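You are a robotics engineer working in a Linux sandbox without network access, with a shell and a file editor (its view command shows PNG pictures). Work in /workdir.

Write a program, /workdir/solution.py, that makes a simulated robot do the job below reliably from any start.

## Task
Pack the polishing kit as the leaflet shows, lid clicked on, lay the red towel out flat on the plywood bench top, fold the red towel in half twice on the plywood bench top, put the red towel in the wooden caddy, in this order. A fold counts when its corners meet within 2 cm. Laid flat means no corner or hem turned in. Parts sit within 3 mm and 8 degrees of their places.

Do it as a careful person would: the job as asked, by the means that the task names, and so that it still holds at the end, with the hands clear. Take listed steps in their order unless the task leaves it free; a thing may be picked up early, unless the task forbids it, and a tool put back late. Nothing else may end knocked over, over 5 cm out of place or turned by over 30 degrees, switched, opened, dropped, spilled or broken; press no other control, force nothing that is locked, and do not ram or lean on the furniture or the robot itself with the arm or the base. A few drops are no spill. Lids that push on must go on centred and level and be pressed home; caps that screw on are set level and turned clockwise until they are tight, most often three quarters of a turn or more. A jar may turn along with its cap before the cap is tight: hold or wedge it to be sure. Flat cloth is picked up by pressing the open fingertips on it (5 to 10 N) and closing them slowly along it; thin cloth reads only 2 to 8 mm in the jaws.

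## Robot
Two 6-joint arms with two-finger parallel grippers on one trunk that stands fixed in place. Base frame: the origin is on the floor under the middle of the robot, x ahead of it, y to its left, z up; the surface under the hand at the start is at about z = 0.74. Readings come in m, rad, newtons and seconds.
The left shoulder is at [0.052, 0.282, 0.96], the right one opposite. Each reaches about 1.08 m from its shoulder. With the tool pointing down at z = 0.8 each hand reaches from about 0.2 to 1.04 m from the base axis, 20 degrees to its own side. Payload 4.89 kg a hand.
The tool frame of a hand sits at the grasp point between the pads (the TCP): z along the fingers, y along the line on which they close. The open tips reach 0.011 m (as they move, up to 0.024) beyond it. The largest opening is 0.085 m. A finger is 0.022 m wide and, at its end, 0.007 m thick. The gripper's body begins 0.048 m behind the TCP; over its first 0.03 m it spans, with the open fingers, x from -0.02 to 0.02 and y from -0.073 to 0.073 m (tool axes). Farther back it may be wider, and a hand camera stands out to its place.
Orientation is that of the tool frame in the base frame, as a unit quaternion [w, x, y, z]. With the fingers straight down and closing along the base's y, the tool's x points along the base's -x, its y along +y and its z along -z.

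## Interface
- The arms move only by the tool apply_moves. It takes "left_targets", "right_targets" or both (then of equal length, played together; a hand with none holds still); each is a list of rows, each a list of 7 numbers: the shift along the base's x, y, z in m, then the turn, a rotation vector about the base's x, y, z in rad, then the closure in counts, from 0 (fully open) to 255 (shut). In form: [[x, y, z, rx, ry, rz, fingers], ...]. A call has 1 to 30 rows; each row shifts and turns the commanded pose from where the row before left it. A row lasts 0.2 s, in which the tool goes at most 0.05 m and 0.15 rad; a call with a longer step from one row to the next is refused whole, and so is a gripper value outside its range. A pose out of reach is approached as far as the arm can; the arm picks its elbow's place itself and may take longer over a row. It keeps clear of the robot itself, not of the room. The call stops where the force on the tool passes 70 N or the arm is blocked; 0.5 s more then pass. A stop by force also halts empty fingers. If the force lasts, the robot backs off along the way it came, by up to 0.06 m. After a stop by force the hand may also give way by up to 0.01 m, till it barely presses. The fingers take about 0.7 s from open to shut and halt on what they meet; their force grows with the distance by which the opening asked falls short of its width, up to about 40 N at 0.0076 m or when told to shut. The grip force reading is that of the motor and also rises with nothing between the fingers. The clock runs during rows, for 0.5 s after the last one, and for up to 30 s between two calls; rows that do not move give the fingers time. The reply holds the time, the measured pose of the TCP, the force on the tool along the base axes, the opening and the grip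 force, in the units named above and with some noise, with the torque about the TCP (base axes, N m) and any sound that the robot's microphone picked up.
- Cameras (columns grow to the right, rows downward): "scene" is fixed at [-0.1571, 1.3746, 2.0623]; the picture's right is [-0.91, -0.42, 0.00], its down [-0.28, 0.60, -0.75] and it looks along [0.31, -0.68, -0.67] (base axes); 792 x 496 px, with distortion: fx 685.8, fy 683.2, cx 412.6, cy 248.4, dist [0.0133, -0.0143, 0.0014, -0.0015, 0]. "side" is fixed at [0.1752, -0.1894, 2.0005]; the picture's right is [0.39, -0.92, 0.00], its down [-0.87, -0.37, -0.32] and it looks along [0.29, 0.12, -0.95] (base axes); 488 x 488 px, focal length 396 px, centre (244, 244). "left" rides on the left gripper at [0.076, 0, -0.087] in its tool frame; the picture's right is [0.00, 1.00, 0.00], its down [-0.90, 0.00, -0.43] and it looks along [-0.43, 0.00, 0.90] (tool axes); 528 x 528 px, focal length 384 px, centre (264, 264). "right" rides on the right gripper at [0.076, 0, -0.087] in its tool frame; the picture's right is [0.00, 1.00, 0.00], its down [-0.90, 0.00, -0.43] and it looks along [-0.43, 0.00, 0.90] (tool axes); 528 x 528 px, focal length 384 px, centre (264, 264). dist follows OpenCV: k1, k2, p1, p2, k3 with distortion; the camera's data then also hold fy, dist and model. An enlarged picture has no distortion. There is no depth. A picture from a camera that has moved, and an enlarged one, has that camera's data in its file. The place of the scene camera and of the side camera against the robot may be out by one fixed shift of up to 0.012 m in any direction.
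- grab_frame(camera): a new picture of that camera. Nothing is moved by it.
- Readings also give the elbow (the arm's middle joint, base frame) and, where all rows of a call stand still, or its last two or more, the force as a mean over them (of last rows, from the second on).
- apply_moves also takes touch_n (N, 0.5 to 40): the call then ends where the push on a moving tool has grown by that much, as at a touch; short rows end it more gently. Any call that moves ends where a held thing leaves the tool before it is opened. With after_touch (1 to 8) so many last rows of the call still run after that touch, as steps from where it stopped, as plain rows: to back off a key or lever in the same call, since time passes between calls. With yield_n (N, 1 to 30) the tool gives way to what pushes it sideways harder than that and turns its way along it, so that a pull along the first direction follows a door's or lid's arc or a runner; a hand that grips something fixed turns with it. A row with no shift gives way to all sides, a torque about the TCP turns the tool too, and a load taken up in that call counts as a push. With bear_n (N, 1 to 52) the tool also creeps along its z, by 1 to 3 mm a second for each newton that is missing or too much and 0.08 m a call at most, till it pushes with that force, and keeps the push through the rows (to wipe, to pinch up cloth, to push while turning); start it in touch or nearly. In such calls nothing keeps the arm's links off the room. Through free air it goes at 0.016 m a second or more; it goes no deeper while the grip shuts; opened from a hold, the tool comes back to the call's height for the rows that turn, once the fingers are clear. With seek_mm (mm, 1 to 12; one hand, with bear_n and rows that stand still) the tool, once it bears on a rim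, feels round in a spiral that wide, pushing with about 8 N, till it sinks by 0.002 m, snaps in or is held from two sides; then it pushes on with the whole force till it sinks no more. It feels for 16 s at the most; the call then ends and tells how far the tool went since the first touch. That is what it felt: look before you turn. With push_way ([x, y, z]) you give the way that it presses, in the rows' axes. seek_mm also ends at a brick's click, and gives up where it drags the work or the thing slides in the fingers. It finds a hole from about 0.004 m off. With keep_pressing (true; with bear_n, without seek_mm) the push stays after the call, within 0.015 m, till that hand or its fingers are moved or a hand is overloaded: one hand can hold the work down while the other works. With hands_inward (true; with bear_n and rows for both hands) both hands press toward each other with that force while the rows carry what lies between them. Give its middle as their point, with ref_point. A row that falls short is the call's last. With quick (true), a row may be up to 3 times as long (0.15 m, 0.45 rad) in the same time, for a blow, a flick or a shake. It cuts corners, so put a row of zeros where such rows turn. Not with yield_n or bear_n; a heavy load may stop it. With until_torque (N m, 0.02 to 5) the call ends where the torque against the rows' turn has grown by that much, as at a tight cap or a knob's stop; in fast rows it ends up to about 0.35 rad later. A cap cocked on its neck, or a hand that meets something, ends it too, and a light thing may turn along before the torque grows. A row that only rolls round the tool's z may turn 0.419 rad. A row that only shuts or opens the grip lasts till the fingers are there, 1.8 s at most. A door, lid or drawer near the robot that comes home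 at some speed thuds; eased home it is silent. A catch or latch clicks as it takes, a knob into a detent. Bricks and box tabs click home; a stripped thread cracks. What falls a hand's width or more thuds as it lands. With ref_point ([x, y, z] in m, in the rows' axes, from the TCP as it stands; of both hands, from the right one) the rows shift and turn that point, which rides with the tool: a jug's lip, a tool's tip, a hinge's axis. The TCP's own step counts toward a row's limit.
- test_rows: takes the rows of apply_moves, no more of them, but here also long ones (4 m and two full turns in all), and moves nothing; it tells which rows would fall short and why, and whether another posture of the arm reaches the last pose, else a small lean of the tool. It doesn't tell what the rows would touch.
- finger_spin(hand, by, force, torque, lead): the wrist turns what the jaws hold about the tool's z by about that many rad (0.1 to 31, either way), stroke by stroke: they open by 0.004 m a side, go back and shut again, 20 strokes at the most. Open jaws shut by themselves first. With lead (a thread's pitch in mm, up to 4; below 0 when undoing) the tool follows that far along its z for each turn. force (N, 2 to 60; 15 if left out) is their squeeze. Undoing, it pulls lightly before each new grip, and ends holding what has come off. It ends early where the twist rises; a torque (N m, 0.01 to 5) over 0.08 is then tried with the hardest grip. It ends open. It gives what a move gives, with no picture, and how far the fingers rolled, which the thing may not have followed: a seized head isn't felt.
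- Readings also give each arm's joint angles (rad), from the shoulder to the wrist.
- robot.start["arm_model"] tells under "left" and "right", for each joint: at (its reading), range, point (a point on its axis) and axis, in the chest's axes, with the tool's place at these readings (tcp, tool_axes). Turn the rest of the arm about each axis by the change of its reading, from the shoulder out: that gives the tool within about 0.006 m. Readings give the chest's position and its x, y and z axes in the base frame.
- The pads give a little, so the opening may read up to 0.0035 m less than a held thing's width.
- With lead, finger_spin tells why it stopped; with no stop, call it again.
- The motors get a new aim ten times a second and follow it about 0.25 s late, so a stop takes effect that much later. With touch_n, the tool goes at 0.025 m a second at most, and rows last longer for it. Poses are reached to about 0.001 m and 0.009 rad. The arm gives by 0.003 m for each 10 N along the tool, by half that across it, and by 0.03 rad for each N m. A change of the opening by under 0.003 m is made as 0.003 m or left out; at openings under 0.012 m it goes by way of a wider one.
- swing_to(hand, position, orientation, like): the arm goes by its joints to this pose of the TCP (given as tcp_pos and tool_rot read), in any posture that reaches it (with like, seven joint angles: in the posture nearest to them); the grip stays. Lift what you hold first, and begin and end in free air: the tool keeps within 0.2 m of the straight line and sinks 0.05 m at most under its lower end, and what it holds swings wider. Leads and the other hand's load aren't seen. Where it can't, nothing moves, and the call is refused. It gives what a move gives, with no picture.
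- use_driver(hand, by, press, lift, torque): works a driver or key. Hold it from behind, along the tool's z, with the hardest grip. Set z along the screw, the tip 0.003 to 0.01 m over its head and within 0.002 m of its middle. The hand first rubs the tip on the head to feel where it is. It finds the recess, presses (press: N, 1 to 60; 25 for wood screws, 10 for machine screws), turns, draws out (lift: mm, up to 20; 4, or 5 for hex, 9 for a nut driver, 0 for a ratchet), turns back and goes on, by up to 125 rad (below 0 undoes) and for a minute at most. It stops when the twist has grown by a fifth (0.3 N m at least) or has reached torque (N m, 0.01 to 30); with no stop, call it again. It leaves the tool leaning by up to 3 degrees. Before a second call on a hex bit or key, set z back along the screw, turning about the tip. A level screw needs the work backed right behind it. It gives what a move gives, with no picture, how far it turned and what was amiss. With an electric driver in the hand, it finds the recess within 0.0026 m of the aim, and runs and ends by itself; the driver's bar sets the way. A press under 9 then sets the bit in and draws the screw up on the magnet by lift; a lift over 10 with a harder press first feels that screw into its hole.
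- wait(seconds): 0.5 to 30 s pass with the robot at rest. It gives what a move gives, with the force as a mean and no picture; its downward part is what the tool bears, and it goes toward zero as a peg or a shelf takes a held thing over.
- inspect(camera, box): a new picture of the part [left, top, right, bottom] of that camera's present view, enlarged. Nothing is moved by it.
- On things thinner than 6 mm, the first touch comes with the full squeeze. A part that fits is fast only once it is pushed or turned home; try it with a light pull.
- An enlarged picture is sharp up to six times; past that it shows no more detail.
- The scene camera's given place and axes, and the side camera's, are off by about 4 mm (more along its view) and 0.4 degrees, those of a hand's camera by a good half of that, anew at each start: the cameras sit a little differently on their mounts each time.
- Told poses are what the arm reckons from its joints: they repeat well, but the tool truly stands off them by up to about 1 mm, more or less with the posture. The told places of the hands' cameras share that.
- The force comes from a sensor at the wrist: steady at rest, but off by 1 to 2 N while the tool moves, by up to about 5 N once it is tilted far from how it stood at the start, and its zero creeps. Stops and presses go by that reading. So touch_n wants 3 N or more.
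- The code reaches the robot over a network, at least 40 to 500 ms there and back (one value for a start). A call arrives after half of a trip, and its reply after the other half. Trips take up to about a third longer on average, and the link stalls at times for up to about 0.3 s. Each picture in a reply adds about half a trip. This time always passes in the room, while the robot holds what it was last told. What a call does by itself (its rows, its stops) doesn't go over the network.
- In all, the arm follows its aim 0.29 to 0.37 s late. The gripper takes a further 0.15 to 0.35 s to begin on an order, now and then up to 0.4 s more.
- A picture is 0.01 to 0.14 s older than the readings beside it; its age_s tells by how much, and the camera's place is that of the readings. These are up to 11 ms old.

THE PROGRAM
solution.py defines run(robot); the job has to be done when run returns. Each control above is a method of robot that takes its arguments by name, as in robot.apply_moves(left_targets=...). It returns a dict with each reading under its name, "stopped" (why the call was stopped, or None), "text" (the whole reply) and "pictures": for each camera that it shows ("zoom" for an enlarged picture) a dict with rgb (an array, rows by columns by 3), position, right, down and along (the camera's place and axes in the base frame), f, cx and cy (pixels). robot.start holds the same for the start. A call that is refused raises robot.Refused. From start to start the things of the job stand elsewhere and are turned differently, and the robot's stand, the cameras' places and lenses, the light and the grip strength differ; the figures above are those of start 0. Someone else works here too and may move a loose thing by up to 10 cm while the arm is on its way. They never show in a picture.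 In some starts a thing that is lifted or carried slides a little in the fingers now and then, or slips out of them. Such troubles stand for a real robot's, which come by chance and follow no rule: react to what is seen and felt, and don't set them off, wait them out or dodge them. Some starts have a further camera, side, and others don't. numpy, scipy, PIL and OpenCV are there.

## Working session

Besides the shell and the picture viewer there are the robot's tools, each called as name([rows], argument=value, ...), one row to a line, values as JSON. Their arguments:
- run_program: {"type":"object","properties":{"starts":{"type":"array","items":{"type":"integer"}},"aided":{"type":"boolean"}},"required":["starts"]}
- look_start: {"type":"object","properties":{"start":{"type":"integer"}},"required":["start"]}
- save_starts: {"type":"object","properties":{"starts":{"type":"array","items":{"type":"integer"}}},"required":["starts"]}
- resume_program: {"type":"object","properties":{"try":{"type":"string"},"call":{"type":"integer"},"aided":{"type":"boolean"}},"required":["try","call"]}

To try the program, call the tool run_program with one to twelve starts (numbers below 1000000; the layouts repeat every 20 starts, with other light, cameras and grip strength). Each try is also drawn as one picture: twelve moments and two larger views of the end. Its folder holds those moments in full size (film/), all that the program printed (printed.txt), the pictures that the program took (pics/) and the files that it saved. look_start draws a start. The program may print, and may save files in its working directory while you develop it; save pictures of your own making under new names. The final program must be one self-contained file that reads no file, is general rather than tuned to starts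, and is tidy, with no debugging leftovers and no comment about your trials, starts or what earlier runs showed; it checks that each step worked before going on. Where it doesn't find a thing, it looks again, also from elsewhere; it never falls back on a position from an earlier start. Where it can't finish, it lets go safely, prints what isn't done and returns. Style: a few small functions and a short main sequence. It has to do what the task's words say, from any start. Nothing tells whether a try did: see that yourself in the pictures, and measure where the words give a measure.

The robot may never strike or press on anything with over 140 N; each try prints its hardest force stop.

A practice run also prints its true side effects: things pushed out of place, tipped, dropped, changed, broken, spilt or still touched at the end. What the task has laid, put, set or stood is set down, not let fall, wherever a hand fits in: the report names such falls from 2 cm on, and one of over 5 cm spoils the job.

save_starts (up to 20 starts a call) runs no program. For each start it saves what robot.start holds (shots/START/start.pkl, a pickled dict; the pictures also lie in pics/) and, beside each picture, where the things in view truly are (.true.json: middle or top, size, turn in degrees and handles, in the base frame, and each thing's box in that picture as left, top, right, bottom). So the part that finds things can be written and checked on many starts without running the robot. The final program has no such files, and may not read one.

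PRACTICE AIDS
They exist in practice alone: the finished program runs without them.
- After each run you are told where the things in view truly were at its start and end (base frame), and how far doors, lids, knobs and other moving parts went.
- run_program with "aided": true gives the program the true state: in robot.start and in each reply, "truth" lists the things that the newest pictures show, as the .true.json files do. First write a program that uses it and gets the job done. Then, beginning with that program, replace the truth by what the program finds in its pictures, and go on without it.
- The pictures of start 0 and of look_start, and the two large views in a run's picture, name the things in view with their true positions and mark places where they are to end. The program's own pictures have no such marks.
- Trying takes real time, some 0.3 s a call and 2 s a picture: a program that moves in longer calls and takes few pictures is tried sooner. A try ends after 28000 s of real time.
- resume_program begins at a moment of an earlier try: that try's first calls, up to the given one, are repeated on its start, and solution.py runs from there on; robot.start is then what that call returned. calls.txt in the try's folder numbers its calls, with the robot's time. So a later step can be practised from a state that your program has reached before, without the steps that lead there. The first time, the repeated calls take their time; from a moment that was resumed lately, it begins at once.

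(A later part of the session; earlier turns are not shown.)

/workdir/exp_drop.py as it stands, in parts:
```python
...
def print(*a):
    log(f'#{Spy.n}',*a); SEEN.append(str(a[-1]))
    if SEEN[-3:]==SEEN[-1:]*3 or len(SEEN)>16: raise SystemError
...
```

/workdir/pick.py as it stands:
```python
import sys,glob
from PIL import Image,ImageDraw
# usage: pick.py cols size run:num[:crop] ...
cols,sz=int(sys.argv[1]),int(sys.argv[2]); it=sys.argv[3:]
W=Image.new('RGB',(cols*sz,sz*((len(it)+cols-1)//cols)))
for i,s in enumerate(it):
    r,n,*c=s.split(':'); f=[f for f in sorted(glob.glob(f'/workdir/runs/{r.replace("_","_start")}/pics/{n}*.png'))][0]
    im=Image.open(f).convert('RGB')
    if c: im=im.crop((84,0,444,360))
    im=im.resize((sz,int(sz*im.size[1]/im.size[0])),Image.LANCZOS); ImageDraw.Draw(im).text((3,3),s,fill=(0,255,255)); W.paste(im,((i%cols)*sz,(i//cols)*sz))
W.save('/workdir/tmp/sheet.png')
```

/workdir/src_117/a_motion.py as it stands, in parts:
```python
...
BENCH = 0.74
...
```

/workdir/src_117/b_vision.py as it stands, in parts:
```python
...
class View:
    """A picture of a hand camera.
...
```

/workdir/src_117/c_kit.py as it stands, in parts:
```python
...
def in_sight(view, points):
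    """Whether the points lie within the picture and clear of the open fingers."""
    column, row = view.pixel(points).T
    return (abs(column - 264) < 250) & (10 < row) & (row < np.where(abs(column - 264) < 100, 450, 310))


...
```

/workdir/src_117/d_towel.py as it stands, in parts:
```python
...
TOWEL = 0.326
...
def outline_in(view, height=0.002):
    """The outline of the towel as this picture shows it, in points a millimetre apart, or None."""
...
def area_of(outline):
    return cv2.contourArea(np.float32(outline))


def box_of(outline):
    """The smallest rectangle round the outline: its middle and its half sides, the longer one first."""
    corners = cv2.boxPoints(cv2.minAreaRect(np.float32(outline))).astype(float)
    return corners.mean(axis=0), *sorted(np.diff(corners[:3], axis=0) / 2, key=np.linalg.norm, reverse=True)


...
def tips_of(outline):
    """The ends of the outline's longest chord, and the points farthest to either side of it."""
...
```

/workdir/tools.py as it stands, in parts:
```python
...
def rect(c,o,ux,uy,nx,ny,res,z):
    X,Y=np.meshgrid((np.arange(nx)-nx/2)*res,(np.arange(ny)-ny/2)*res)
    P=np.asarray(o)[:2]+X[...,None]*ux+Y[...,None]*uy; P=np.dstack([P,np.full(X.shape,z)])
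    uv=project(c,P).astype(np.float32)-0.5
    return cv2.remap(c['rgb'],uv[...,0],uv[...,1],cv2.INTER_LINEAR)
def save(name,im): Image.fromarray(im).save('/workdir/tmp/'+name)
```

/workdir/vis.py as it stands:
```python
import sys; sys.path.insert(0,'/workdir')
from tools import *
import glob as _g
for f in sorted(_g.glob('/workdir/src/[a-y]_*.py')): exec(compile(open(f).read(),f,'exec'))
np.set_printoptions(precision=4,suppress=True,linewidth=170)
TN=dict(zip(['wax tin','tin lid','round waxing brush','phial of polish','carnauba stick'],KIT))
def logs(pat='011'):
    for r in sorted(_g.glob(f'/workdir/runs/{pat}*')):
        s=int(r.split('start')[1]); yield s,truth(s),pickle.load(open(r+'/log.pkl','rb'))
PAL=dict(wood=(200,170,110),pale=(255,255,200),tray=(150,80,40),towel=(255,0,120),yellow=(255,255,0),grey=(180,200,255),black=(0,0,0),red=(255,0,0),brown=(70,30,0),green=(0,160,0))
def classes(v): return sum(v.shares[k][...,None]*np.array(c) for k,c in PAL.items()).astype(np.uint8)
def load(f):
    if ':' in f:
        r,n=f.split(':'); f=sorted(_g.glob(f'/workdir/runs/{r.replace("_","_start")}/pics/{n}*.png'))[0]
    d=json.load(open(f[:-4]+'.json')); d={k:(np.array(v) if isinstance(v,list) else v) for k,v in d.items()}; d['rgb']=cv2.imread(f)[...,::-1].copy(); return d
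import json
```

View /workdir/tmp/sheet.png

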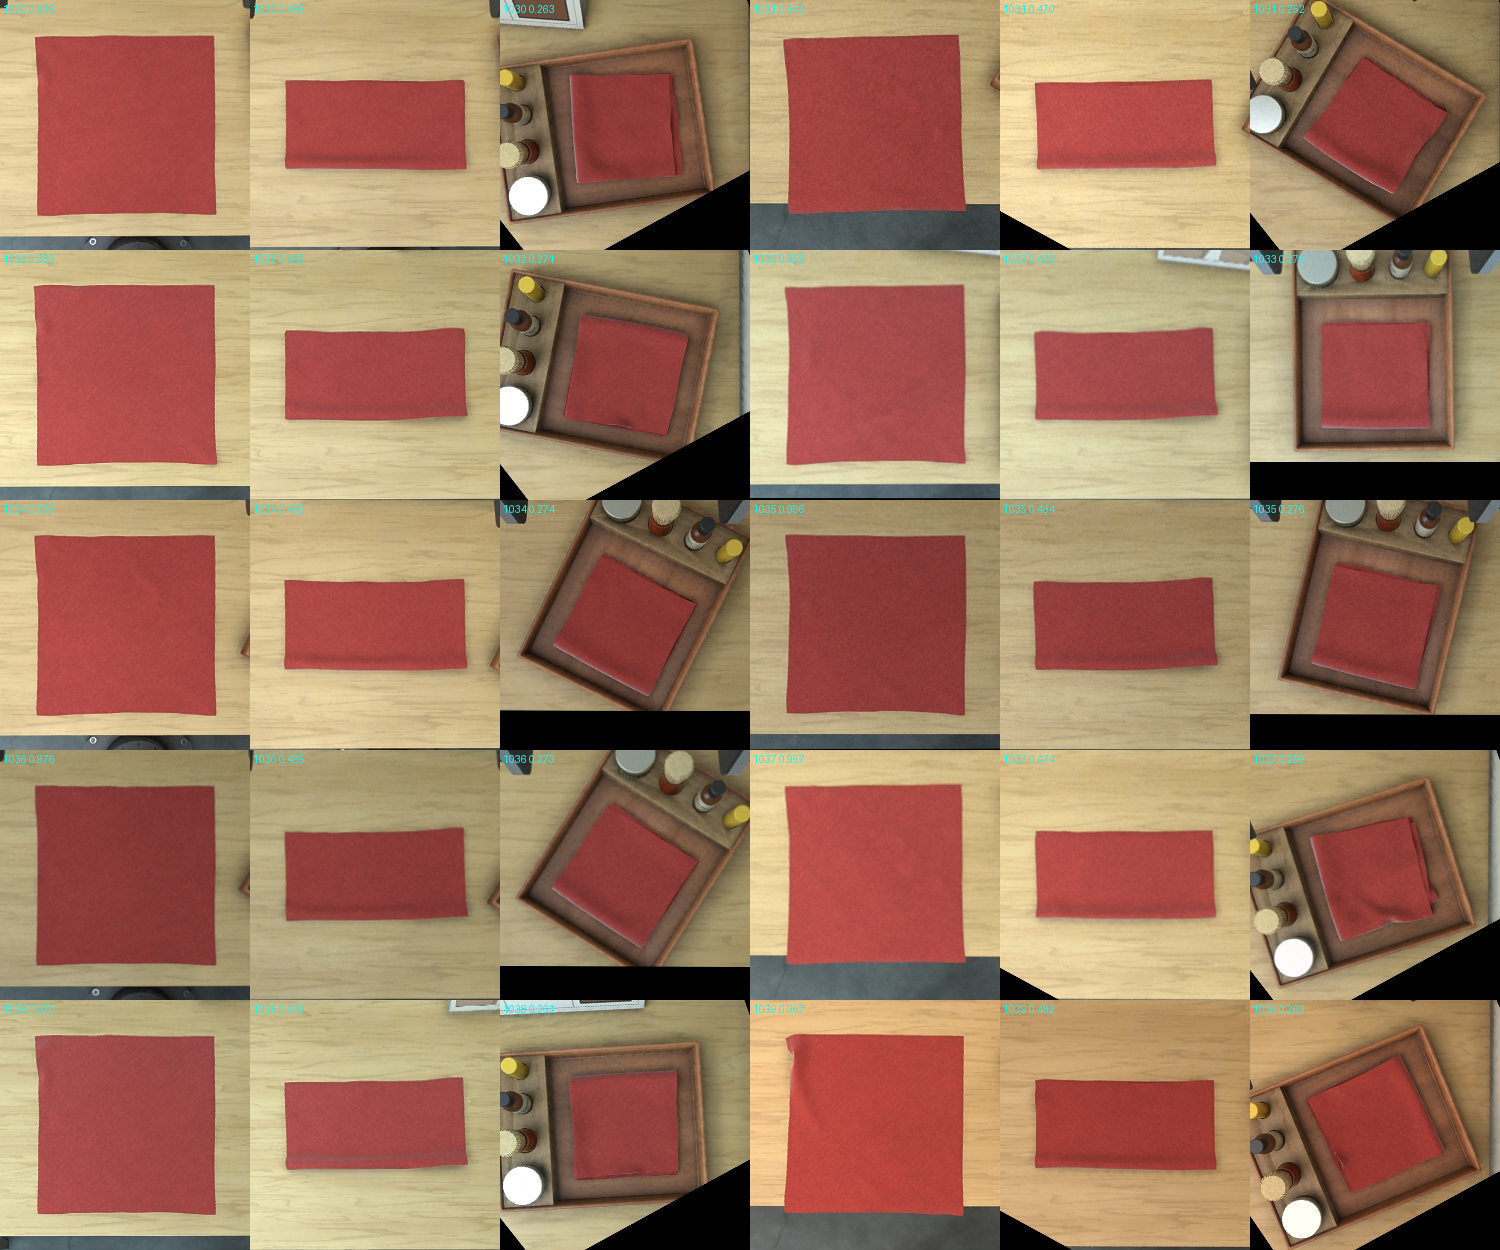

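```bash
cd /workdir && ls runs/118_start1039/pics | grep png | tail -32 | tr '\n' ' '; cat > tmp/z1039.py <<'E'
from vis import *
import glob
from PIL import Image,ImageDraw
r='/workdir/runs/118_start1039'
ims=[]
for f in sorted(glob.glob(r+'/pics/*.png')):
    n=int(f.split('/')[-1][:3])
    if n<140 or n>250: continue
    p=load(f)
    if p['position'][2]<1.02: continue
    v=View(p); o=outline_in(v)
    if o is None: continue
    m=box_of(o)[0]; a=area_of(o)/TOWEL**2
    if a<0.6: continue
    im=Image.fromarray(rect(p,m,np.array([0,-1]),np.array([-1,0]),500,500,0.5/500,BENCH)); ImageDraw.Draw(im).text((3,3),f'{f[-14:]} {a:.3f}',fill=(0,255,255)); ims.append(im)
ims=ims[-6:]
W=Image.new('RGB',(1500,1000))
for k,im in enumerate(ims): W.paste(im,(k%3*500,k//3*500))
W.save('/workdir/tmp/sheet2.png')
E
./py tmp/z1039.py; python pick.py 4 380 118_1033:20 118_1033:28 118_1033:37 118_1033:40 118_1033:42 118_1033:45 118_1033:47 118_1033:53 118_1033:62 118_1033:75 118_1033:78 118_1033:80 118_1033:87 118_1033:92 118_1033:106 118_1033:108
```

```text
192_left.png 203_left.png 206_right.png 214_right.png 216_right.png 224_right.png 226_right.png 236_right.png 237_left.png 238_right.png 244_left.png 245_right.png 248_right.png 249_left.png 258_right.png 265_right.png 273_right.png 280_right.png 291_right.png 292_left.png 293_right.png 298_left.png 299_right.png 303_right.png 304_left.png 312_right.png 321_right.png 328_right.png 330_right.png 334_right.png 339_right.png 350_right.png Traceback (most recent call last):
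  File "/workdir/pick.py", line 7, in <module>
    r,n,*c=s.split(':'); f=[f for f in sorted(glob.glob(f'/workdir/runs/{r.replace("_","_start")}/pics/{n}*.png'))][0]
                           ~~~~~~~~~~~~~~~~~~~~~~~~~~~~~~~~~~~~~~~~~~~~~~~~~~~~~~~~~~~~~~~~~~~~~~~~~~~~~~~~~~~~~~~~^^^
IndexError: list index out of range
```

View /workdir/tmp/sheet2.png

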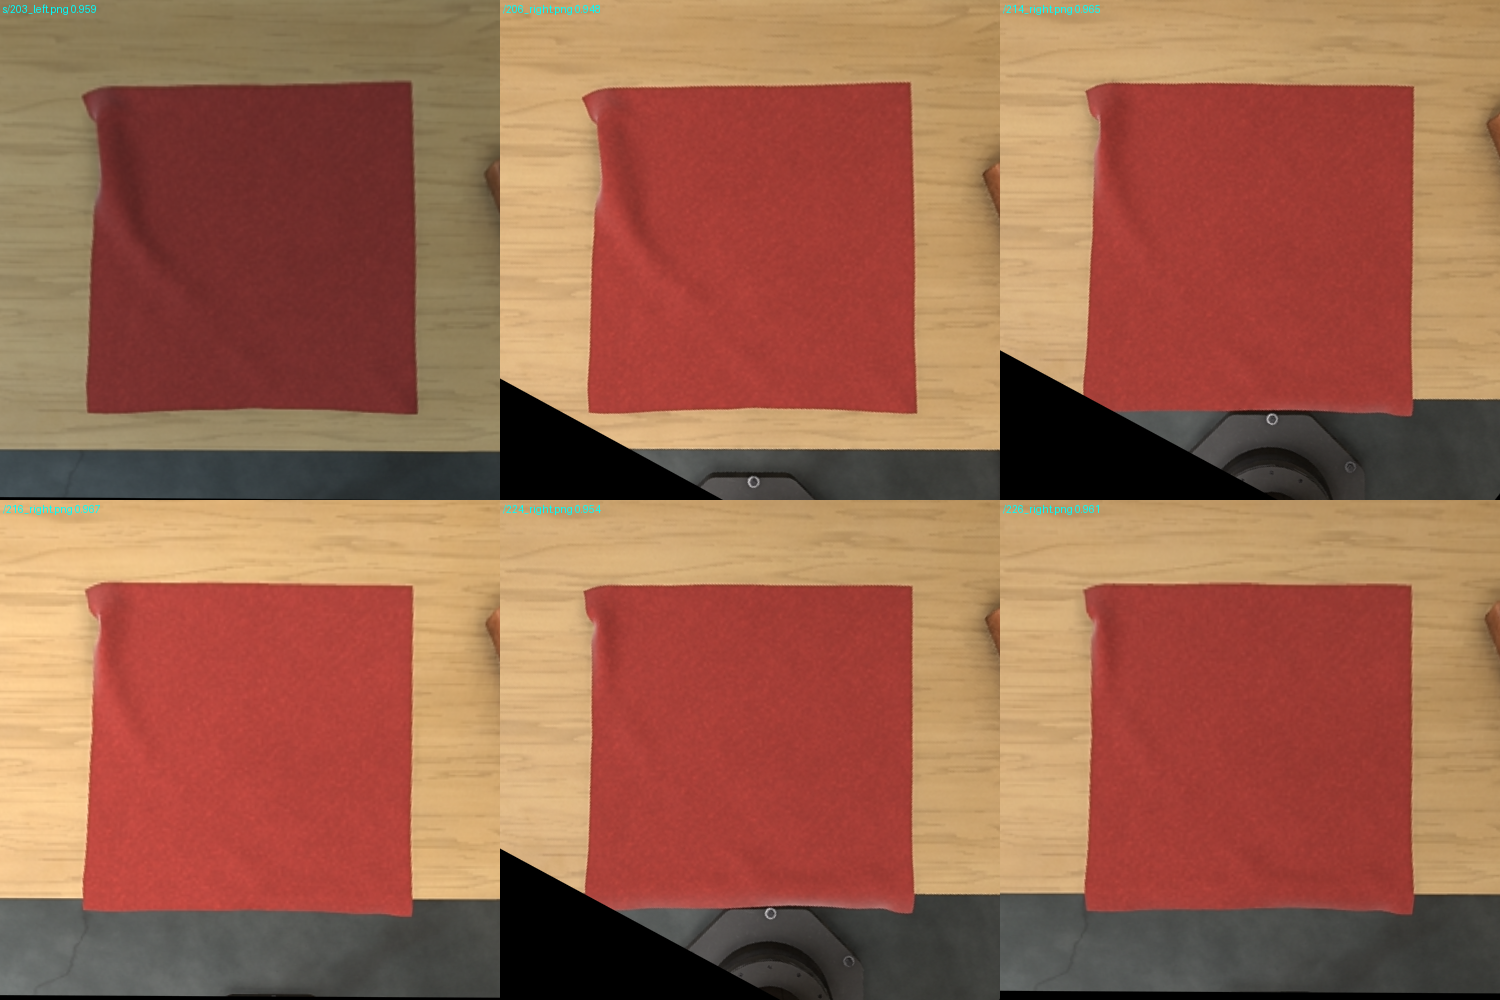

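View /workdir/tmp/sheet.png

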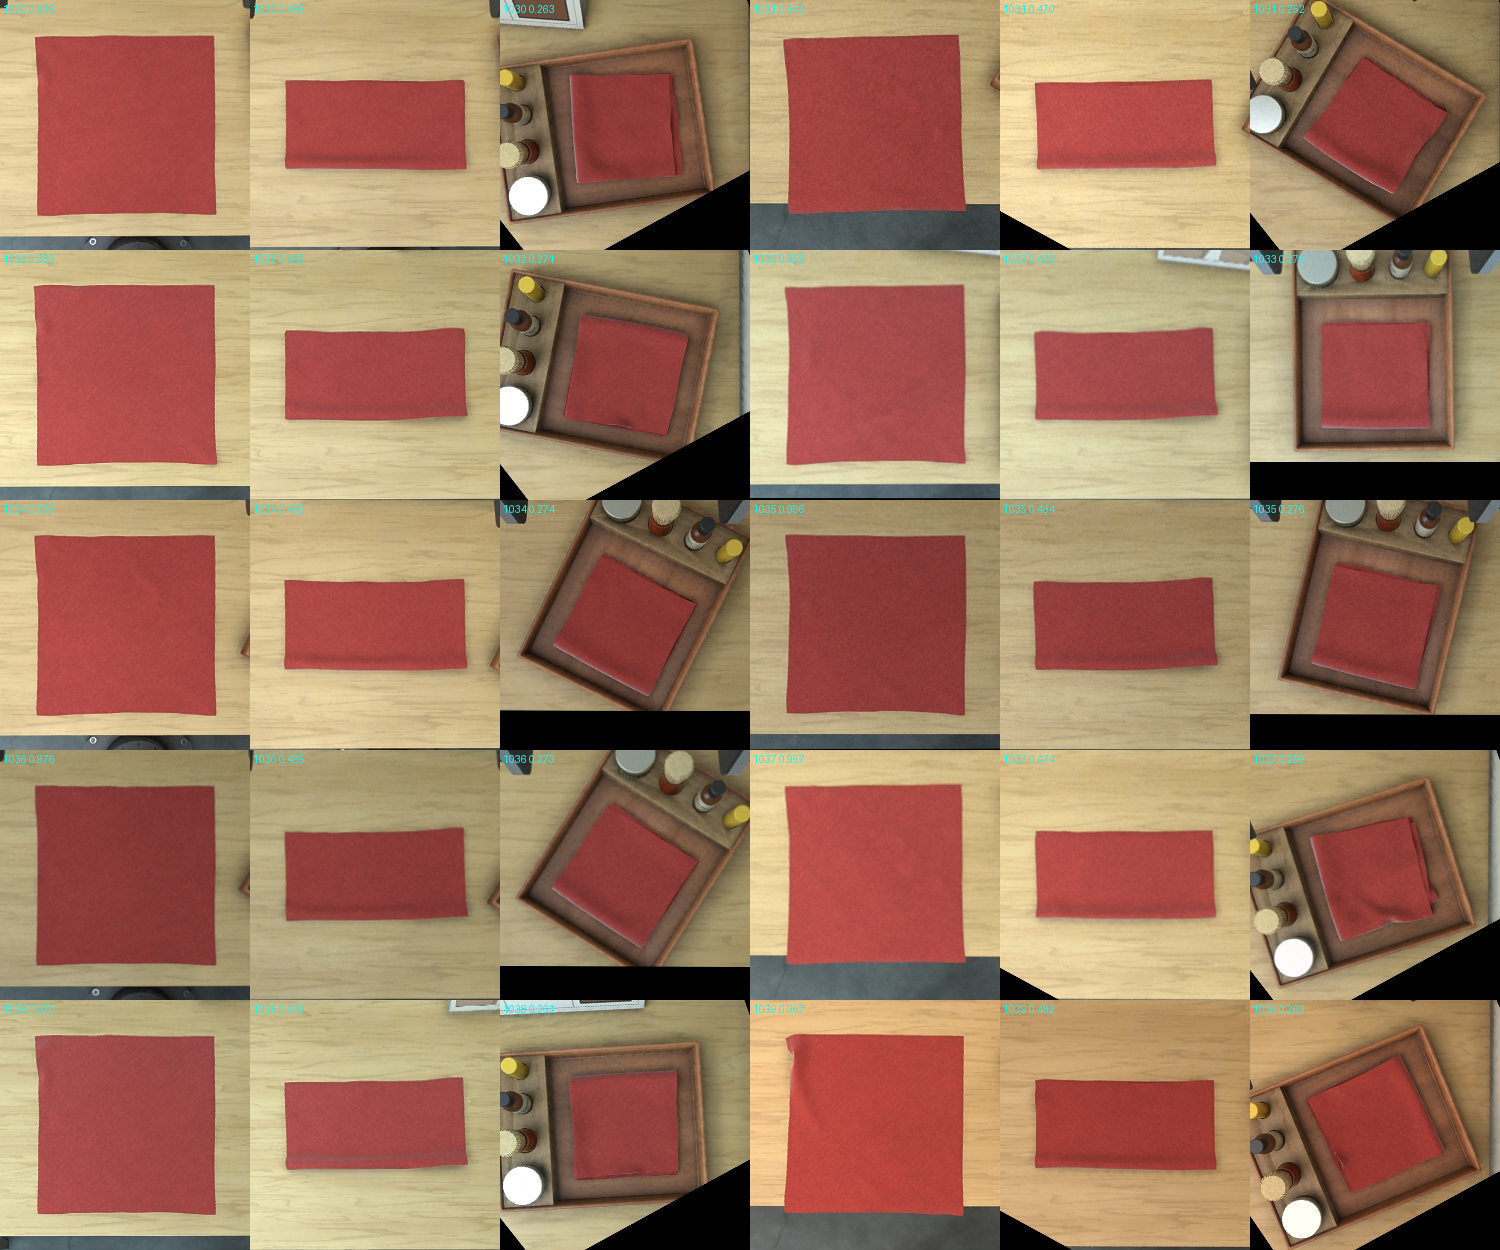

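```bash
cd /workdir && cat tmp/vis.py; cat > tmp/hem.py <<'E'
from vis import *
import glob,sys,pickle
from multiprocessing import Pool
from PIL import Image,ImageDraw
def dent(o):
    hull=cv2.convexHull(np.float32(o*1000))
    d=np.array([cv2.pointPolygonTest(hull,(float(x*1000),float(y*1000)),True) for x,y in o])
    # local dent: closing with a disc
    m=np.zeros((1100,1600),np.uint8); p=np.int32(np.round((o-[0.15,-0.85])*1000))[:,::-1]; cv2.fillPoly(m,[p],1)
    far=ndimage.distance_transform_edt(1-np.pad(m,120))>100
    closed=(ndimage.distance_transform_edt(~far)-100)[120:-120,120:-120]
    return d.max(), closed[p[:,1],p[:,0]].max()
def one(r):
    out=[]
    for f in sorted(glob.glob(r+'/pics/*_left.png'))[1:]:
        p=load(f)
        if p['position'][2]<1.15: continue
        v=View(p); o=outline_in(v)
        if o is None or not in_sight(v,np.c_[o,[BENCH]*len(o)]).all(): continue
        a=area_of(o)/TOWEL**2
        ends,sides=tips_of(o)
        out.append((f,a,*dent(o),[round(t.angle,2) for t in ends+sides]))
    return r,out
runs=[r for k in sys.argv[1:] for r in sorted(glob.glob(f'/workdir/runs/{k}_*'))]
res=Pool(6).map(one,runs)
pickle.dump(res,open('/workdir/tmp/hem.pkl','wb'))
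for r,out in res:
    if out: print(r[-14:],len(out),' '.join(f'{a:.3f}/{d:.0f}/{e:.0f}' for f,a,d,e,_ in out[-3:]),np.array(out[-1][-1]))
E
nproc; time ./py tmp/hem.py 103 104 108 114 117 118
```

```text
2
/103_start1000 4 0.391/38/8 0.943/9/2 0.956/7/2 [1.55 1.57 1.59 1.59]
/103_start1001 5 0.891/21/6 0.949/6/2 0.949/7/2 [1.64 1.57 1.57 1.5 ]
/103_start1002 6 0.949/6/1 0.946/5/1 0.960/5/1 [1.55 1.57 1.62 1.59]
/103_start1003 5 0.911/29/8 0.951/9/2 0.966/6/1 [1.64 1.59 1.57 1.53]
/103_start1004 4 0.382/38/9 0.933/10/2 0.955/6/2 [1.5  1.57 1.64 1.59]
/103_start1005 5 0.916/26/6 0.922/21/8 0.956/6/2 [1.55 1.55 1.64 1.57]
/103_start1006 4 0.376/37/9 0.926/18/6 0.958/6/2 [1.57 1.53 1.66 1.59]
/103_start1007 7 0.944/7/2 0.937/6/2 0.953/6/2 [1.55 1.55 1.66 1.55]
/103_start1008 4 0.367/38/8 0.919/15/6 0.964/5/2 [1.59 1.53 1.68 1.57]
/103_start1009 4 0.364/36/8 0.916/24/9 0.953/6/1 [1.55 1.55 1.66 1.62]
/104_start1010 5 0.922/22/8 0.950/9/2 0.950/8/2 [1.64 1.55 1.53 1.53]
/104_start1011 4 0.380/38/9 0.934/17/3 0.954/7/2 [1.53 1.53 1.62 1.59]
/104_start1012 5 0.923/22/7 0.948/9/2 0.953/8/2 [1.59 1.57 1.5  1.53]
/104_start1013 6 0.946/7/2 0.948/5/1 0.950/6/1 [1.55 1.57 1.66 1.62]
/104_start1014 4 0.380/38/9 0.931/21/6 0.953/8/1 [1.55 1.57 1.62 1.59]
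/104_start1015 4 0.394/38/10 0.944/7/2 0.955/7/2 [1.62 1.59 1.57 1.62]
/104_start1016 6 0.942/6/2 0.946/6/2 0.962/6/2 [1.59 1.62 1.68 1.57]
/104_start1017 4 0.388/38/9 0.933/22/6 0.956/7/1 [1.5  1.53 1.62 1.59]
/104_start1018 4 0.381/39/10 0.937/8/2 0.953/7/2 [1.5  1.57 1.66 1.57]
/104_start1019 4 0.377/36/9 0.933/18/5 0.955/14/6 [1.5  1.57 1.66 1.57]
s/108_start161 5 0.903/25/6 0.952/8/1 0.953/7/2 [1.62 1.59 1.48 1.57]
s/108_start163 5 0.891/35/10 0.950/6/1 0.955/5/1 [1.66 1.57 1.53 1.55]
s/108_start164 6 0.940/7/2 0.944/7/2 0.957/6/2 [1.57 1.55 1.66 1.62]
s/108_start165 4 0.379/37/10 0.937/9/2 0.955/7/2 [1.55 1.55 1.62 1.59]
s/108_start169 4 0.374/36/9 0.918/19/4 0.959/6/2 [1.53 1.55 1.66 1.59]
s/108_start170 6 0.945/5/1 0.937/5/2 0.949/5/2 [1.53 1.59 1.68 1.62]
s/108_start171 4 0.387/41/9 0.928/19/7 0.957/7/2 [1.57 1.53 1.64 1.59]
s/108_start176 4 0.373/36/9 0.919/19/4 0.959/7/1 [1.55 1.53 1.68 1.57]
s/108_start177 5 0.898/28/7 0.949/6/2 0.950/6/2 [1.62 1.59 1.48 1.59]
s/108_start178 5 0.933/8/2 0.949/8/2 0.957/7/1 [1.64 1.57 1.53 1.59]
s/108_start179 6 0.951/7/2 0.945/6/2 0.960/6/2 [1.53 1.57 1.64 1.62]
s/114_start172 4 0.374/39/9 0.942/8/2 0.959/6/1 [1.57 1.59 1.64 1.57]
s/114_start200 6 0.950/6/1 0.944/6/1 0.958/5/1 [1.55 1.59 1.66 1.59]
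s/114_start214 4 0.373/37/9 0.920/22/6 0.956/6/2 [1.57 1.55 1.62 1.62]
s/114_start222 4 0.371/40/9 0.937/8/2 0.953/6/1 [1.55 1.53 1.66 1.59]
s/114_start229 4 0.377/37/11 0.929/17/5 0.952/6/2 [1.5  1.53 1.66 1.59]
s/114_start256 5 0.930/8/2 0.950/6/1 0.950/5/1 [1.62 1.55 1.59 1.53]
s/114_start267 6 0.950/7/2 0.942/6/2 0.960/5/2 [1.55 1.62 1.68 1.62]
s/114_start269 4 0.384/39/9 0.942/9/2 0.956/8/2 [1.59 1.57 1.66 1.57]
s/114_start280 4 0.382/37/9 0.936/18/3 0.960/10/4 [1.64 1.59 1.55 1.5 ]
s/114_start292 4 0.365/35/9 0.931/8/2 0.952/7/1 [1.53 1.55 1.64 1.59]
s/114_start294 5 0.923/20/6 0.952/6/2 0.961/6/2 [1.59 1.59 1.55 1.55]
uns/114_start7 4 0.372/36/10 0.913/20/3 0.953/6/2 [1.5  1.55 1.73 1.57]
/117_start1020 3 0.660/4/2 0.387/39/9 0.956/10/2 [1.59 1.57 1.57 1.48]
/117_start1021 4 0.384/38/9 0.937/8/2 0.952/7/1 [1.5  1.55 1.62 1.59]
/117_start1022 5 0.893/35/11 0.947/8/2 0.961/7/2 [1.57 1.53 1.59 1.55]
/117_start1023 5 0.883/35/9 0.942/18/4 0.959/7/2 [1.64 1.55 1.57 1.59]
/117_start1024 4 0.374/40/10 0.925/28/5 0.966/8/2 [1.57 1.53 1.62 1.59]
/117_start1025 4 0.388/38/10 0.937/23/9 0.963/6/1 [1.57 1.53 1.62 1.59]
/117_start1026 6 0.936/6/2 0.924/7/2 0.956/6/2 [1.59 1.53 1.66 1.62]
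/117_start1027 4 0.382/36/9 0.920/19/4 0.954/7/2 [1.55 1.53 1.68 1.57]
/117_start1028 6 0.942/6/2 0.944/6/2 0.960/5/2 [1.55 1.55 1.64 1.57]
/117_start1029 5 0.944/8/2 0.951/7/1 0.951/7/2 [1.64 1.57 1.53 1.53]
/118_start1030 6 0.951/6/2 0.940/7/2 0.960/5/2 [1.57 1.57 1.59 1.57]
/118_start1031 5 0.912/19/4 0.946/7/2 0.951/7/2 [1.48 1.62 1.68 1.59]
/118_start1032 5 0.868/22/4 0.924/10/3 0.949/6/2 [1.48 1.62 1.62 1.62]
/118_start1033 3 0.659/5/2 0.387/38/10 0.960/7/1 [1.59 1.55 1.48 1.5 ]
/118_start1034 4 0.368/36/9 0.924/9/1 0.953/7/2 [1.55 1.55 1.64 1.59]
/118_start1035 4 0.394/35/11 0.945/9/1 0.958/8/1 [1.5  1.53 1.64 1.59]
/118_start1036 4 0.373/40/9 0.936/6/2 0.958/4/1 [1.53 1.57 1.62 1.59]
/118_start1037 4 0.378/37/9 0.919/23/7 0.959/7/1 [1.53 1.55 1.64 1.57]
/118_start1038 6 0.937/7/2 0.935/6/1 0.949/6/2 [1.5  1.59 1.66 1.62]
/118_start1039 4 0.374/39/10 0.934/23/4 0.959/15/3 [1.55 1.46 1.62 1.59]cat: tmp/vis.py: No such file or directory

real	0m54.217s
user	1m37.290s
sys	0m7.874s
```

```bash
cd /workdir && cat > tmp/hem2.py <<'E'
from vis import *
import pickle,sys
from PIL import Image,ImageDraw
res=dict(pickle.load(open('/workdir/tmp/hem.pkl','rb')))
names=sys.argv[1:]; S=330
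W=Image.new('RGB',(S*4,S*len(names)))
for j,n in enumerate(names):
    out=res['/workdir/runs/'+n.replace('_','_start')]
    for k,(f,a,d,e,_) in enumerate(out[-4:]):
        p=load(f); o=outline_in(View(p)); m=box_of(o)[0]
        im=Image.fromarray(rect(p,m,np.array([0,-1]),np.array([-1,0]),S,S,0.46/S,BENCH)); ImageDraw.Draw(im).text((3,3),f'{n} {f[-12:-4]} {a:.3f} {d:.0f}',fill=(0,255,255)); W.paste(im,(k*S,j*S))
W.save('/workdir/tmp/sheet.png')
E
./py tmp/hem2.py 118_1039 104_1019 114_280 117_1023; sed -n 150,185p runs/118_start1039/calls.txt | tr '\n' ';'; echo;  sed -n 150,185p runs/104_start1019/calls.txt | tr '\n' ';'; cat exp_r.py; cat dev.sh; cat exp_light.py
```

```text
150 306.4 s test_rows;151 311.6 s apply_moves;152 313.0 s apply_moves;153 315.0 s apply_moves;154 319.0 s apply_moves;155 320.4 s apply_moves;156 324.4 s apply_moves;157 328.8 s apply_moves;158 328.9 s grab_frame;159 329.7 s test_rows;160 335.1 s apply_moves;161 336.5 s apply_moves;162 338.5 s apply_moves;163 339.7 s apply_moves;164 341.1 s apply_moves;165 344.1 s apply_moves;166 348.7 s apply_moves;167 348.8 s grab_frame;168 353.2 s apply_moves;169 357.0 s apply_moves;170 357.1 s grab_frame;171 360.8 s apply_moves;172 362.2 s apply_moves;173 364.2 s apply_moves;174 366.4 s apply_moves;175 367.8 s apply_moves;176 371.4 s apply_moves;177 371.5 s grab_frame;178 374.4 s apply_moves;179 374.5 s grab_frame;180 378.7 s apply_moves;181 380.1 s apply_moves;182 382.1 s apply_moves;183 383.1 s apply_moves;184 384.7 s apply_moves;185 388.3 s apply_moves;
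150 309.4 s apply_moves;151 312.5 s apply_moves;152 316.7 s apply_moves;153 316.9 s grab_frame;154 317.9 s test_rows;155 323.1 s apply_moves;156 324.5 s apply_moves;157 326.5 s apply_moves;158 330.3 s apply_moves;159 331.8 s apply_moves;160 335.8 s apply_moves;161 340.2 s apply_moves;162 340.4 s grab_frame;163 341.4 s test_rows;164 346.6 s apply_moves;165 348.1 s apply_moves;166 350.1 s apply_moves;167 351.3 s apply_moves;168 352.7 s apply_moves;169 355.7 s apply_moves;170 360.3 s apply_moves;171 360.5 s grab_frame;172 364.8 s apply_moves;173 368.7 s apply_moves;174 369.0 s grab_frame;175 372.7 s apply_moves;176 374.1 s apply_moves;177 376.1 s apply_moves;178 378.1 s apply_moves;179 379.5 s apply_moves;180 383.1 s apply_moves;181 383.4 s grab_frame;182 386.3 s apply_moves;183 386.5 s grab_frame;184 390.6 s apply_moves;185 392.1 s apply_moves;def begin(job): pass
def run(robot):
    job=resumed(robot); arms=job.arms; tr=Spy.last['truth']; job.packed=KIT[:3]; part=PHIAL
    pose=arms.pose(RIGHT); arms.asked[RIGHT]=2*part.radius-0.016
    g=grasp_pose(part,(seat_of(job.room,part),UP),pose[3:]); job.grip=Grip.at(part,(seat_of(job.room,part),UP),np.r_[pose[:2],g[2:]]); del job.room.places[part]
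    global carry
    carry=lambda job,goal:None
    seat_part(job,pose[3]); log(press_home(job,part,pose[3:]))
    showlog()
#!/bin/bash
cd /workdir; cat src/[a-y]_*.py devlib.py ${1:-exp.py} > solution.py; python -m pyflakes solution.py 2>/dev/null; python -c "import ast;ast.parse(open('solution.py').read())"
DROPS=0
def mark(job): job.ref=(np.zeros((4,3)),[0,1,2,3])
def rel(tag,job): pass
def snap(job): pass
real_carry=carry; TODROP=[]
def carry(job,goal):
    part=job.grip.part
    if part not in TODROP or job.room.level(goal)<BLOCK_TOP: return real_carry(job,goal)
    TODROP.remove(part); arms=job.arms; go=arms.go
    def cut(hand,*w,**o):
        k=int(RNG.integers(2,len(w))); w=w[:k+2]; wd=arms.asked[RIGHT]; op=arms.width(RIGHT)+0.008
        go(hand,*w,step=o['step'],width=[wd if i<k-2 else op for i in range(len(w))],rest=2); job.grip=None
        note('DROP',part,k,len(w)); return False
    arms.go=cut
    try: real_carry(job,goal)
    finally: del arms.go
def begin(job):
    tr=job.robot.start.get('truth'); b=thing(tr,'plywood bench top','top') if tr else None
    job.true_front=b['top'][0]-0.35 if b else 0
main=run
def run(robot):
    import re
    global RNG
    RNG=np.random.default_rng(int(robot.start['right_tcp_pos'][0]*1e4)+int(robot.start['pictures']['right']['rgb'].sum()))
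    TODROP.extend(KIT[i] for i in RNG.choice(5,DROPS,p=[.3,.34,.12,.12,.12]))
    main(Spy(robot))
    L=open('log.txt').read().split('\n')
    builtins.print('spreads',sum('spread' in l for l in L),'slides',sum(' slid open' in l for l in L),'gaps',*[re.search(r'(FOLDS \d|TRAY)',l).group()[-1]+':'+re.search(r'GAP (\d+)',l).group(1) for l in L if re.search('(FOLDS [12]|TRAY).*GAP',l)])
```

View /workdir/tmp/sheet.png

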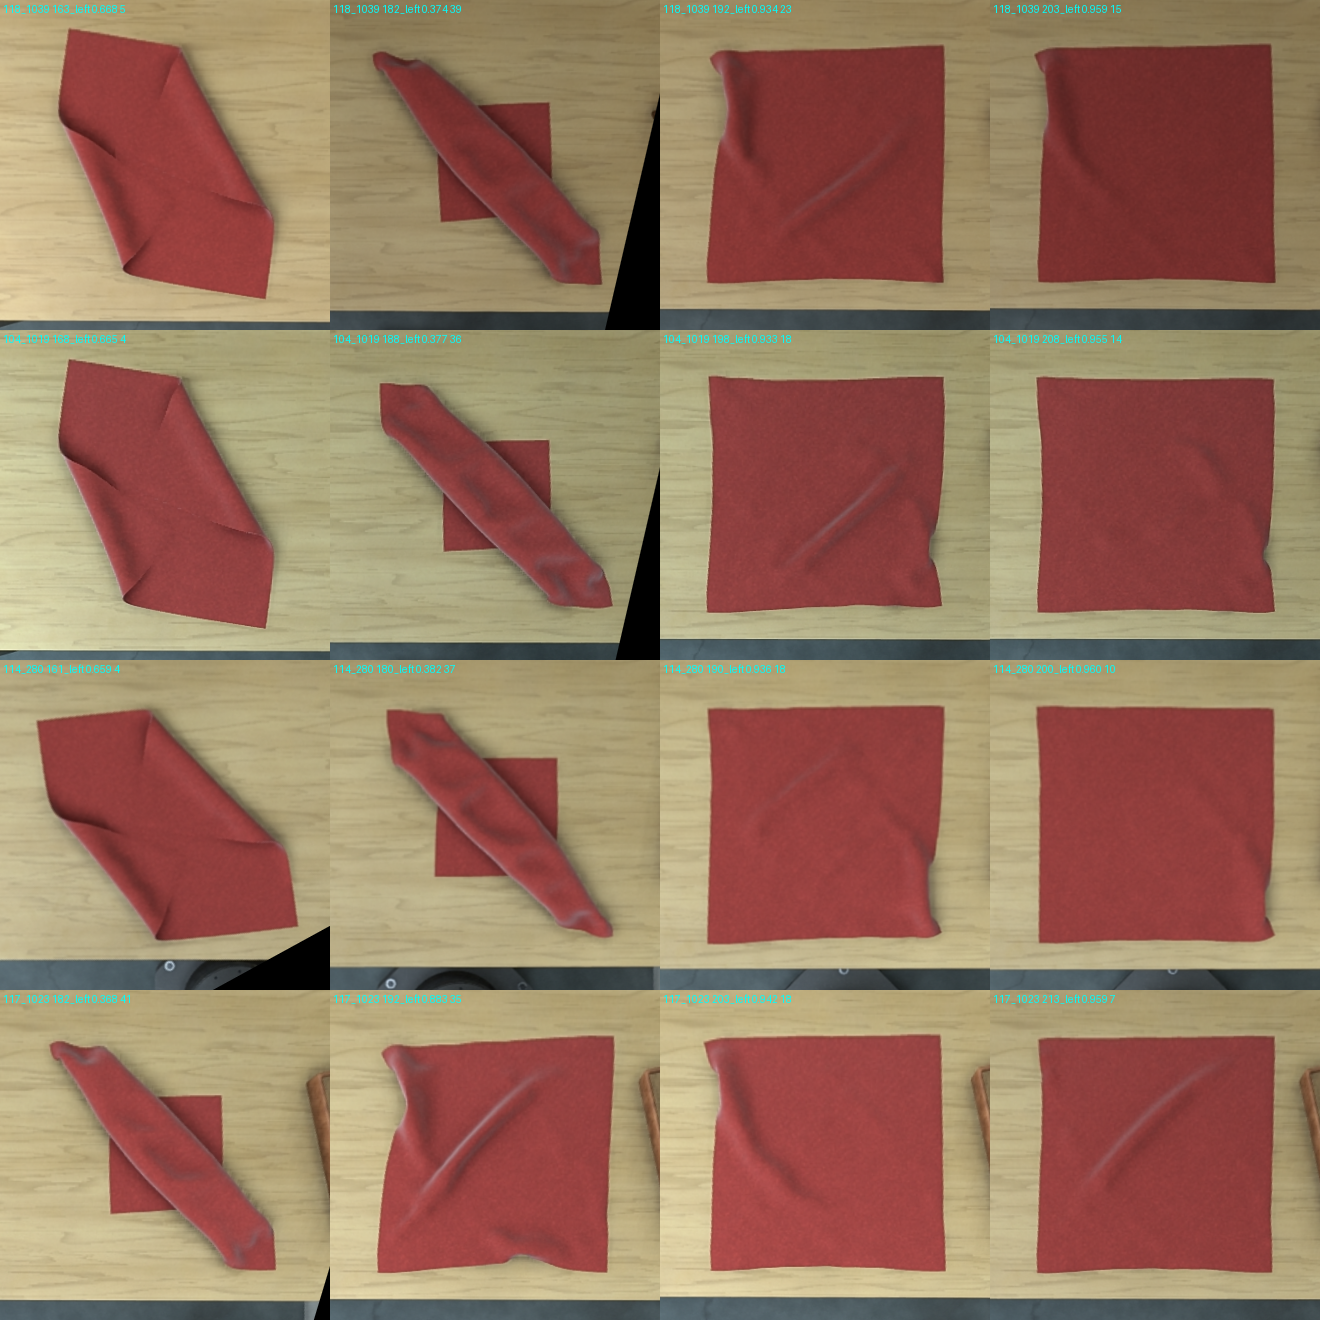

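```bash
cd /workdir && cat > tmp/hem3.py <<'E'
from vis import *
import pickle,sys
from PIL import Image,ImageDraw
res=pickle.load(open('/workdir/tmp/hem.pkl','rb'))
def dent(o,k):
    before,after=np.roll(o,k,axis=0),np.roll(o,-k,axis=0)
    ch=after-before; r=o-before
    return ((ch[:,0]*r[:,1]-ch[:,1]*r[:,0])/np.linalg.norm(ch,axis=1))
rows=[]
for r,out in res:
    for i,(f,a,d,e,_) in enumerate(out):
        if a<0.915: continue
        p=load(f); o=outline_in(View(p))
        rows.append((f,a,d,i==len(out)-1,[1000*dent(o,k).max() for k in (25,40,60)],[1000*dent(o,k).min() for k in (40,)],o))
pickle.dump(rows,open('/workdir/tmp/hem3.pkl','wb'))
rows.sort(key=lambda r:-r[4][1])
for f,a,d,last,m,mn,o in rows:
    if m[1]>2.4 or d>8.5: print(f[-32:],'%.3f %.0f'%(a,d),'LAST' if last else '    ',np.round(m,1),np.round(mn,1))
print(np.percentile([r[4] for r in rows if r[2]<8.5],[50,90,99,100],axis=0))
E
./py tmp/hem3.py
```

```text
/117_start1025/pics/208_left.png 0.937 23      [10.5 13.5 15.5] [-28.7]
/103_start1009/pics/208_left.png 0.916 24      [10.5 13.5 16. ] [-29.2]
/103_start1005/pics/213_left.png 0.916 26      [ 7.5 13.5 18. ] [-29.4]
/104_start1010/pics/265_left.png 0.922 22      [10. 13. 15.] [-29.7]
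/103_start1005/pics/223_left.png 0.922 21      [ 9.  12.  14.5] [-29.7]
s/114_start294/pics/240_left.png 0.923 20      [ 7.5 12.  15. ] [-29.4]
s/114_start214/pics/204_left.png 0.920 22      [ 7. 12. 15.] [-28.3]
/104_start1014/pics/201_left.png 0.931 21      [ 8.5 11.5 14.5] [-29.]
/104_start1019/pics/198_left.png 0.933 18      [ 7.5 11.5 14.5] [-29.8]
/104_start1017/pics/213_left.png 0.933 22      [ 8.5 11.5 14. ] [-29.7]
/118_start1037/pics/197_left.png 0.919 23      [ 7.4 11.  14.5] [-29.3]
/117_start1024/pics/192_left.png 0.925 28      [ 6.3 11.  18. ] [-28.7]
/118_start1030/pics/203_left.png 0.925 17      [10.  11.  12.5] [-29.1]
/104_start1012/pics/204_left.png 0.923 22      [ 9.  11.  14.5] [-29.7]
s/108_start171/pics/193_left.png 0.928 19      [ 8.  10.5 13.5] [-29.]
/103_start1006/pics/196_left.png 0.926 18      [ 8.5 10.5 12.5] [-29.]
s/108_start176/pics/194_left.png 0.919 19      [ 5.5 10.  13.5] [-29.]
/104_start1019/pics/208_left.png 0.955 14 LAST [ 8.5 10.  11.5] [-28.7]
/117_start1023/pics/203_left.png 0.942 18      [ 5.7  9.3 12.4] [-32.2]
/103_start1008/pics/196_left.png 0.919 15      [ 8.5  9.  11.5] [-29.9]
s/114_start200/pics/198_left.png 0.930 14      [ 6.5  8.5 11. ] [-29.]
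s/114_start229/pics/221_left.png 0.929 17      [ 4.5  8.5 10.5] [-29.3]
s/108_start169/pics/198_left.png 0.918 19      [ 4.4  8.  11.5] [-29.]
/104_start1011/pics/198_left.png 0.934 17      [ 4.5  8.  10. ] [-29.8]
s/114_start280/pics/200_left.png 0.960 10 LAST [4.9 8.  8. ] [-30.]
/118_start1039/pics/192_left.png 0.934 23      [ 6.1  8.  16.4] [-32.9]
/117_start1027/pics/192_left.png 0.920 19      [4.5 7.5 9.5] [-30.2]
s/114_start280/pics/190_left.png 0.936 18      [ 4.8  6.9 12.5] [-32.1]
s/108_start179/pics/197_left.png 0.919 13      [3.5 6.5 8. ] [-28.7]
/118_start1032/pics/210_left.png 0.924 10      [4. 6. 7.] [-29.8]
/118_start1039/pics/203_left.png 0.959 15 LAST [ 4.8  6.  10. ] [-30.6]
s/114_start172/pics/195_left.png 0.942 8      [2.5 4.  4.5] [-28.6]
/117_start1028/pics/196_left.png 0.920 9      [3. 4. 5.] [-28.7]
/117_start1029/pics/208_left.png 0.951 7      [2.5 3.5 2.5] [-29.3]
/104_start1016/pics/202_left.png 0.942 6      [3.5 3.5 4. ] [-28.7]
/117_start1022/pics/205_left.png 0.947 8      [2.5 3.5 3.5] [-29.3]
s/108_start178/pics/223_left.png 0.933 8      [2.  3.5 3.5] [-29.4]
/117_start1029/pics/218_left.png 0.951 7 LAST [2. 3. 3.] [-29.]
/104_start1016/pics/212_left.png 0.946 6      [2.5 3.  3. ] [-28.3]
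s/114_start200/pics/218_left.png 0.944 6      [2. 3. 3.] [-28.6]
s/114_start292/pics/288_left.png 0.931 8      [2.5 3.  4. ] [-28.7]
/117_start1020/pics/214_left.png 0.956 10 LAST [2.  3.  3.5] [-29.7]
/103_start1003/pics/210_left.png 0.951 9      [2.5 3.  4. ] [-29.]
/103_start1004/pics/194_left.png 0.933 10      [1.5 3.  4.5] [-29.7]
/104_start1015/pics/211_left.png 0.955 7 LAST [2.5 3.  3. ] [-28.3]
/104_start1018/pics/206_left.png 0.937 8      [2.5 3.  4. ] [-29.8]
s/108_start177/pics/200_left.png 0.949 6      [2.  3.  2.5] [-28.7]
s/108_start179/pics/207_left.png 0.951 7      [2.5 3.  3. ] [-29.]
s/108_start165/pics/192_left.png 0.937 9      [2.5 3.  3.5] [-29.]
s/108_start178/pics/233_left.png 0.949 8      [2. 3. 3.] [-28.7]
s/114_start269/pics/197_left.png 0.942 9      [2. 3. 4.] [-29.3]
/118_start1038/pics/218_left.png 0.935 6      [2.  3.  3.5] [-29.]
/118_start1038/pics/228_left.png 0.949 6 LAST [2. 3. 3.] [-28.6]
/104_start1015/pics/201_left.png 0.944 7      [2. 3. 3.] [-28.3]
/117_start1026/pics/222_left.png 0.924 7      [2.  2.5 3.5] [-29.]
/117_start1026/pics/231_left.png 0.956 6 LAST [2.5 2.5 2.5] [-29.]
/117_start1029/pics/197_left.png 0.944 8      [2.  2.5 2.5] [-29.4]
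/118_start1038/pics/208_left.png 0.937 7      [2.5 2.5 3.5] [-29.]
s/108_start165/pics/202_left.png 0.955 7 LAST [2.  2.5 3. ] [-28.6]
s/114_start267/pics/218_left.png 0.942 6      [2.  2.5 2.5] [-28.]
/104_start1010/pics/274_left.png 0.950 9      [2.  2.5 3.5] [-29.1]
/104_start1017/pics/223_left.png 0.956 7 LAST [1.5 2.5 3. ] [-29.3]
s/108_start164/pics/203_left.png 0.940 7      [2.  2.5 2.5] [-28.7]
/103_start1002/pics/209_left.png 0.933 6      [2.  2.5 3. ] [-29.]
/103_start1002/pics/219_left.png 0.949 6      [2.  2.5 3. ] [-28.7]
/103_start1006/pics/206_left.png 0.958 6 LAST [2.  2.5 3. ] [-28.3]
/103_start1009/pics/218_left.png 0.953 6 LAST [2.  2.5 3. ] [-28.3]
/104_start1013/pics/200_left.png 0.946 7      [1.5 2.5 3. ] [-29.]
/104_start1013/pics/210_left.png 0.948 5      [2.  2.5 3.5] [-28.7]
/104_start1013/pics/220_left.png 0.950 6 LAST [1.5 2.5 3. ] [-28.6]
s/108_start171/pics/203_left.png 0.957 7 LAST [2.  2.5 2.5] [-29.]
s/108_start177/pics/210_left.png 0.950 6 LAST [1.5 2.5 3. ] [-29.4]
s/108_start178/pics/243_left.png 0.957 7 LAST [1.5 2.5 3. ] [-28.7]
/117_start1021/pics/200_left.png 0.937 8      [2.5 2.5 3.5] [-29.4]
/118_start1030/pics/223_left.png 0.940 7      [2.  2.5 3. ] [-28.7]
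/118_start1030/pics/233_left.png 0.960 5 LAST [2.  2.5 3. ] [-28.3]
/118_start1034/pics/196_left.png 0.924 9      [2.5 2.5 4. ] [-29.]
/104_start1016/pics/222_left.png 0.962 6 LAST [2.  2.5 2.5] [-27.9]
s/108_start176/pics/204_left.png 0.959 7 LAST [2.  2.5 2.5] [-28.7]
s/114_start267/pics/208_left.png 0.950 7      [2.  2.5 2.5] [-28.3]
/118_start1036/pics/197_left.png 0.936 6      [2.5 2.5 3.5] [-29.]
s/108_start170/pics/196_left.png 0.930 6      [2.  2.5 3.5] [-29.3]
s/114_start172/pics/205_left.png 0.959 6 LAST [1.5 2.5 3. ] [-28.7]
/117_start1028/pics/206_left.png 0.942 6      [2.  2.5 3. ] [-28.3]
/103_start1001/pics/216_left.png 0.949 7 LAST [2.  2.5 3.5] [-29.1]
/104_start1018/pics/216_left.png 0.953 7 LAST [1.5 2.5 3. ] [-29.]
/118_start1037/pics/207_left.png 0.959 7 LAST [1.5 2.5 2.5] [-29.]
s/114_start256/pics/213_left.png 0.950 5 LAST [1.5 2.5 2.5] [-29.]
/103_start1000/pics/186_left.png 0.943 9      [2.  2.5 3.5] [-29.]
/103_start1001/pics/206_left.png 0.949 6      [2.  2.5 2.5] [-29.4]
s/114_start200/pics/208_left.png 0.950 6      [1.5 2.5 2.5] [-28.7]
s/114_start222/pics/204_left.png 0.937 8      [2.  2.5 3. ] [-29.]
/117_start1021/pics/210_left.png 0.952 7 LAST [2.  2.5 2.5] [-29.]
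/117_start1025/pics/218_left.png 0.963 6 LAST [1.5 2.5 2.5] [-29.]
/117_start1023/pics/213_left.png 0.959 7 LAST [1.5 2.5 2.5] [-28.4]
/117_start1024/pics/202_left.png 0.966 8 LAST [2.  2.5 2.5] [-28.6]
/104_start1012/pics/214_left.png 0.948 9      [2.  2.  2.5] [-30.1]
/118_start1035/pics/216_left.png 0.945 9      [2.  2.  3.5] [-30.1]
[[1.9984 2.4982 2.9963]
 [2.4955 2.9991 3.4989]
 [2.4995 3.4993 3.9994]
 [3.4937 3.995  4.4986]]
```

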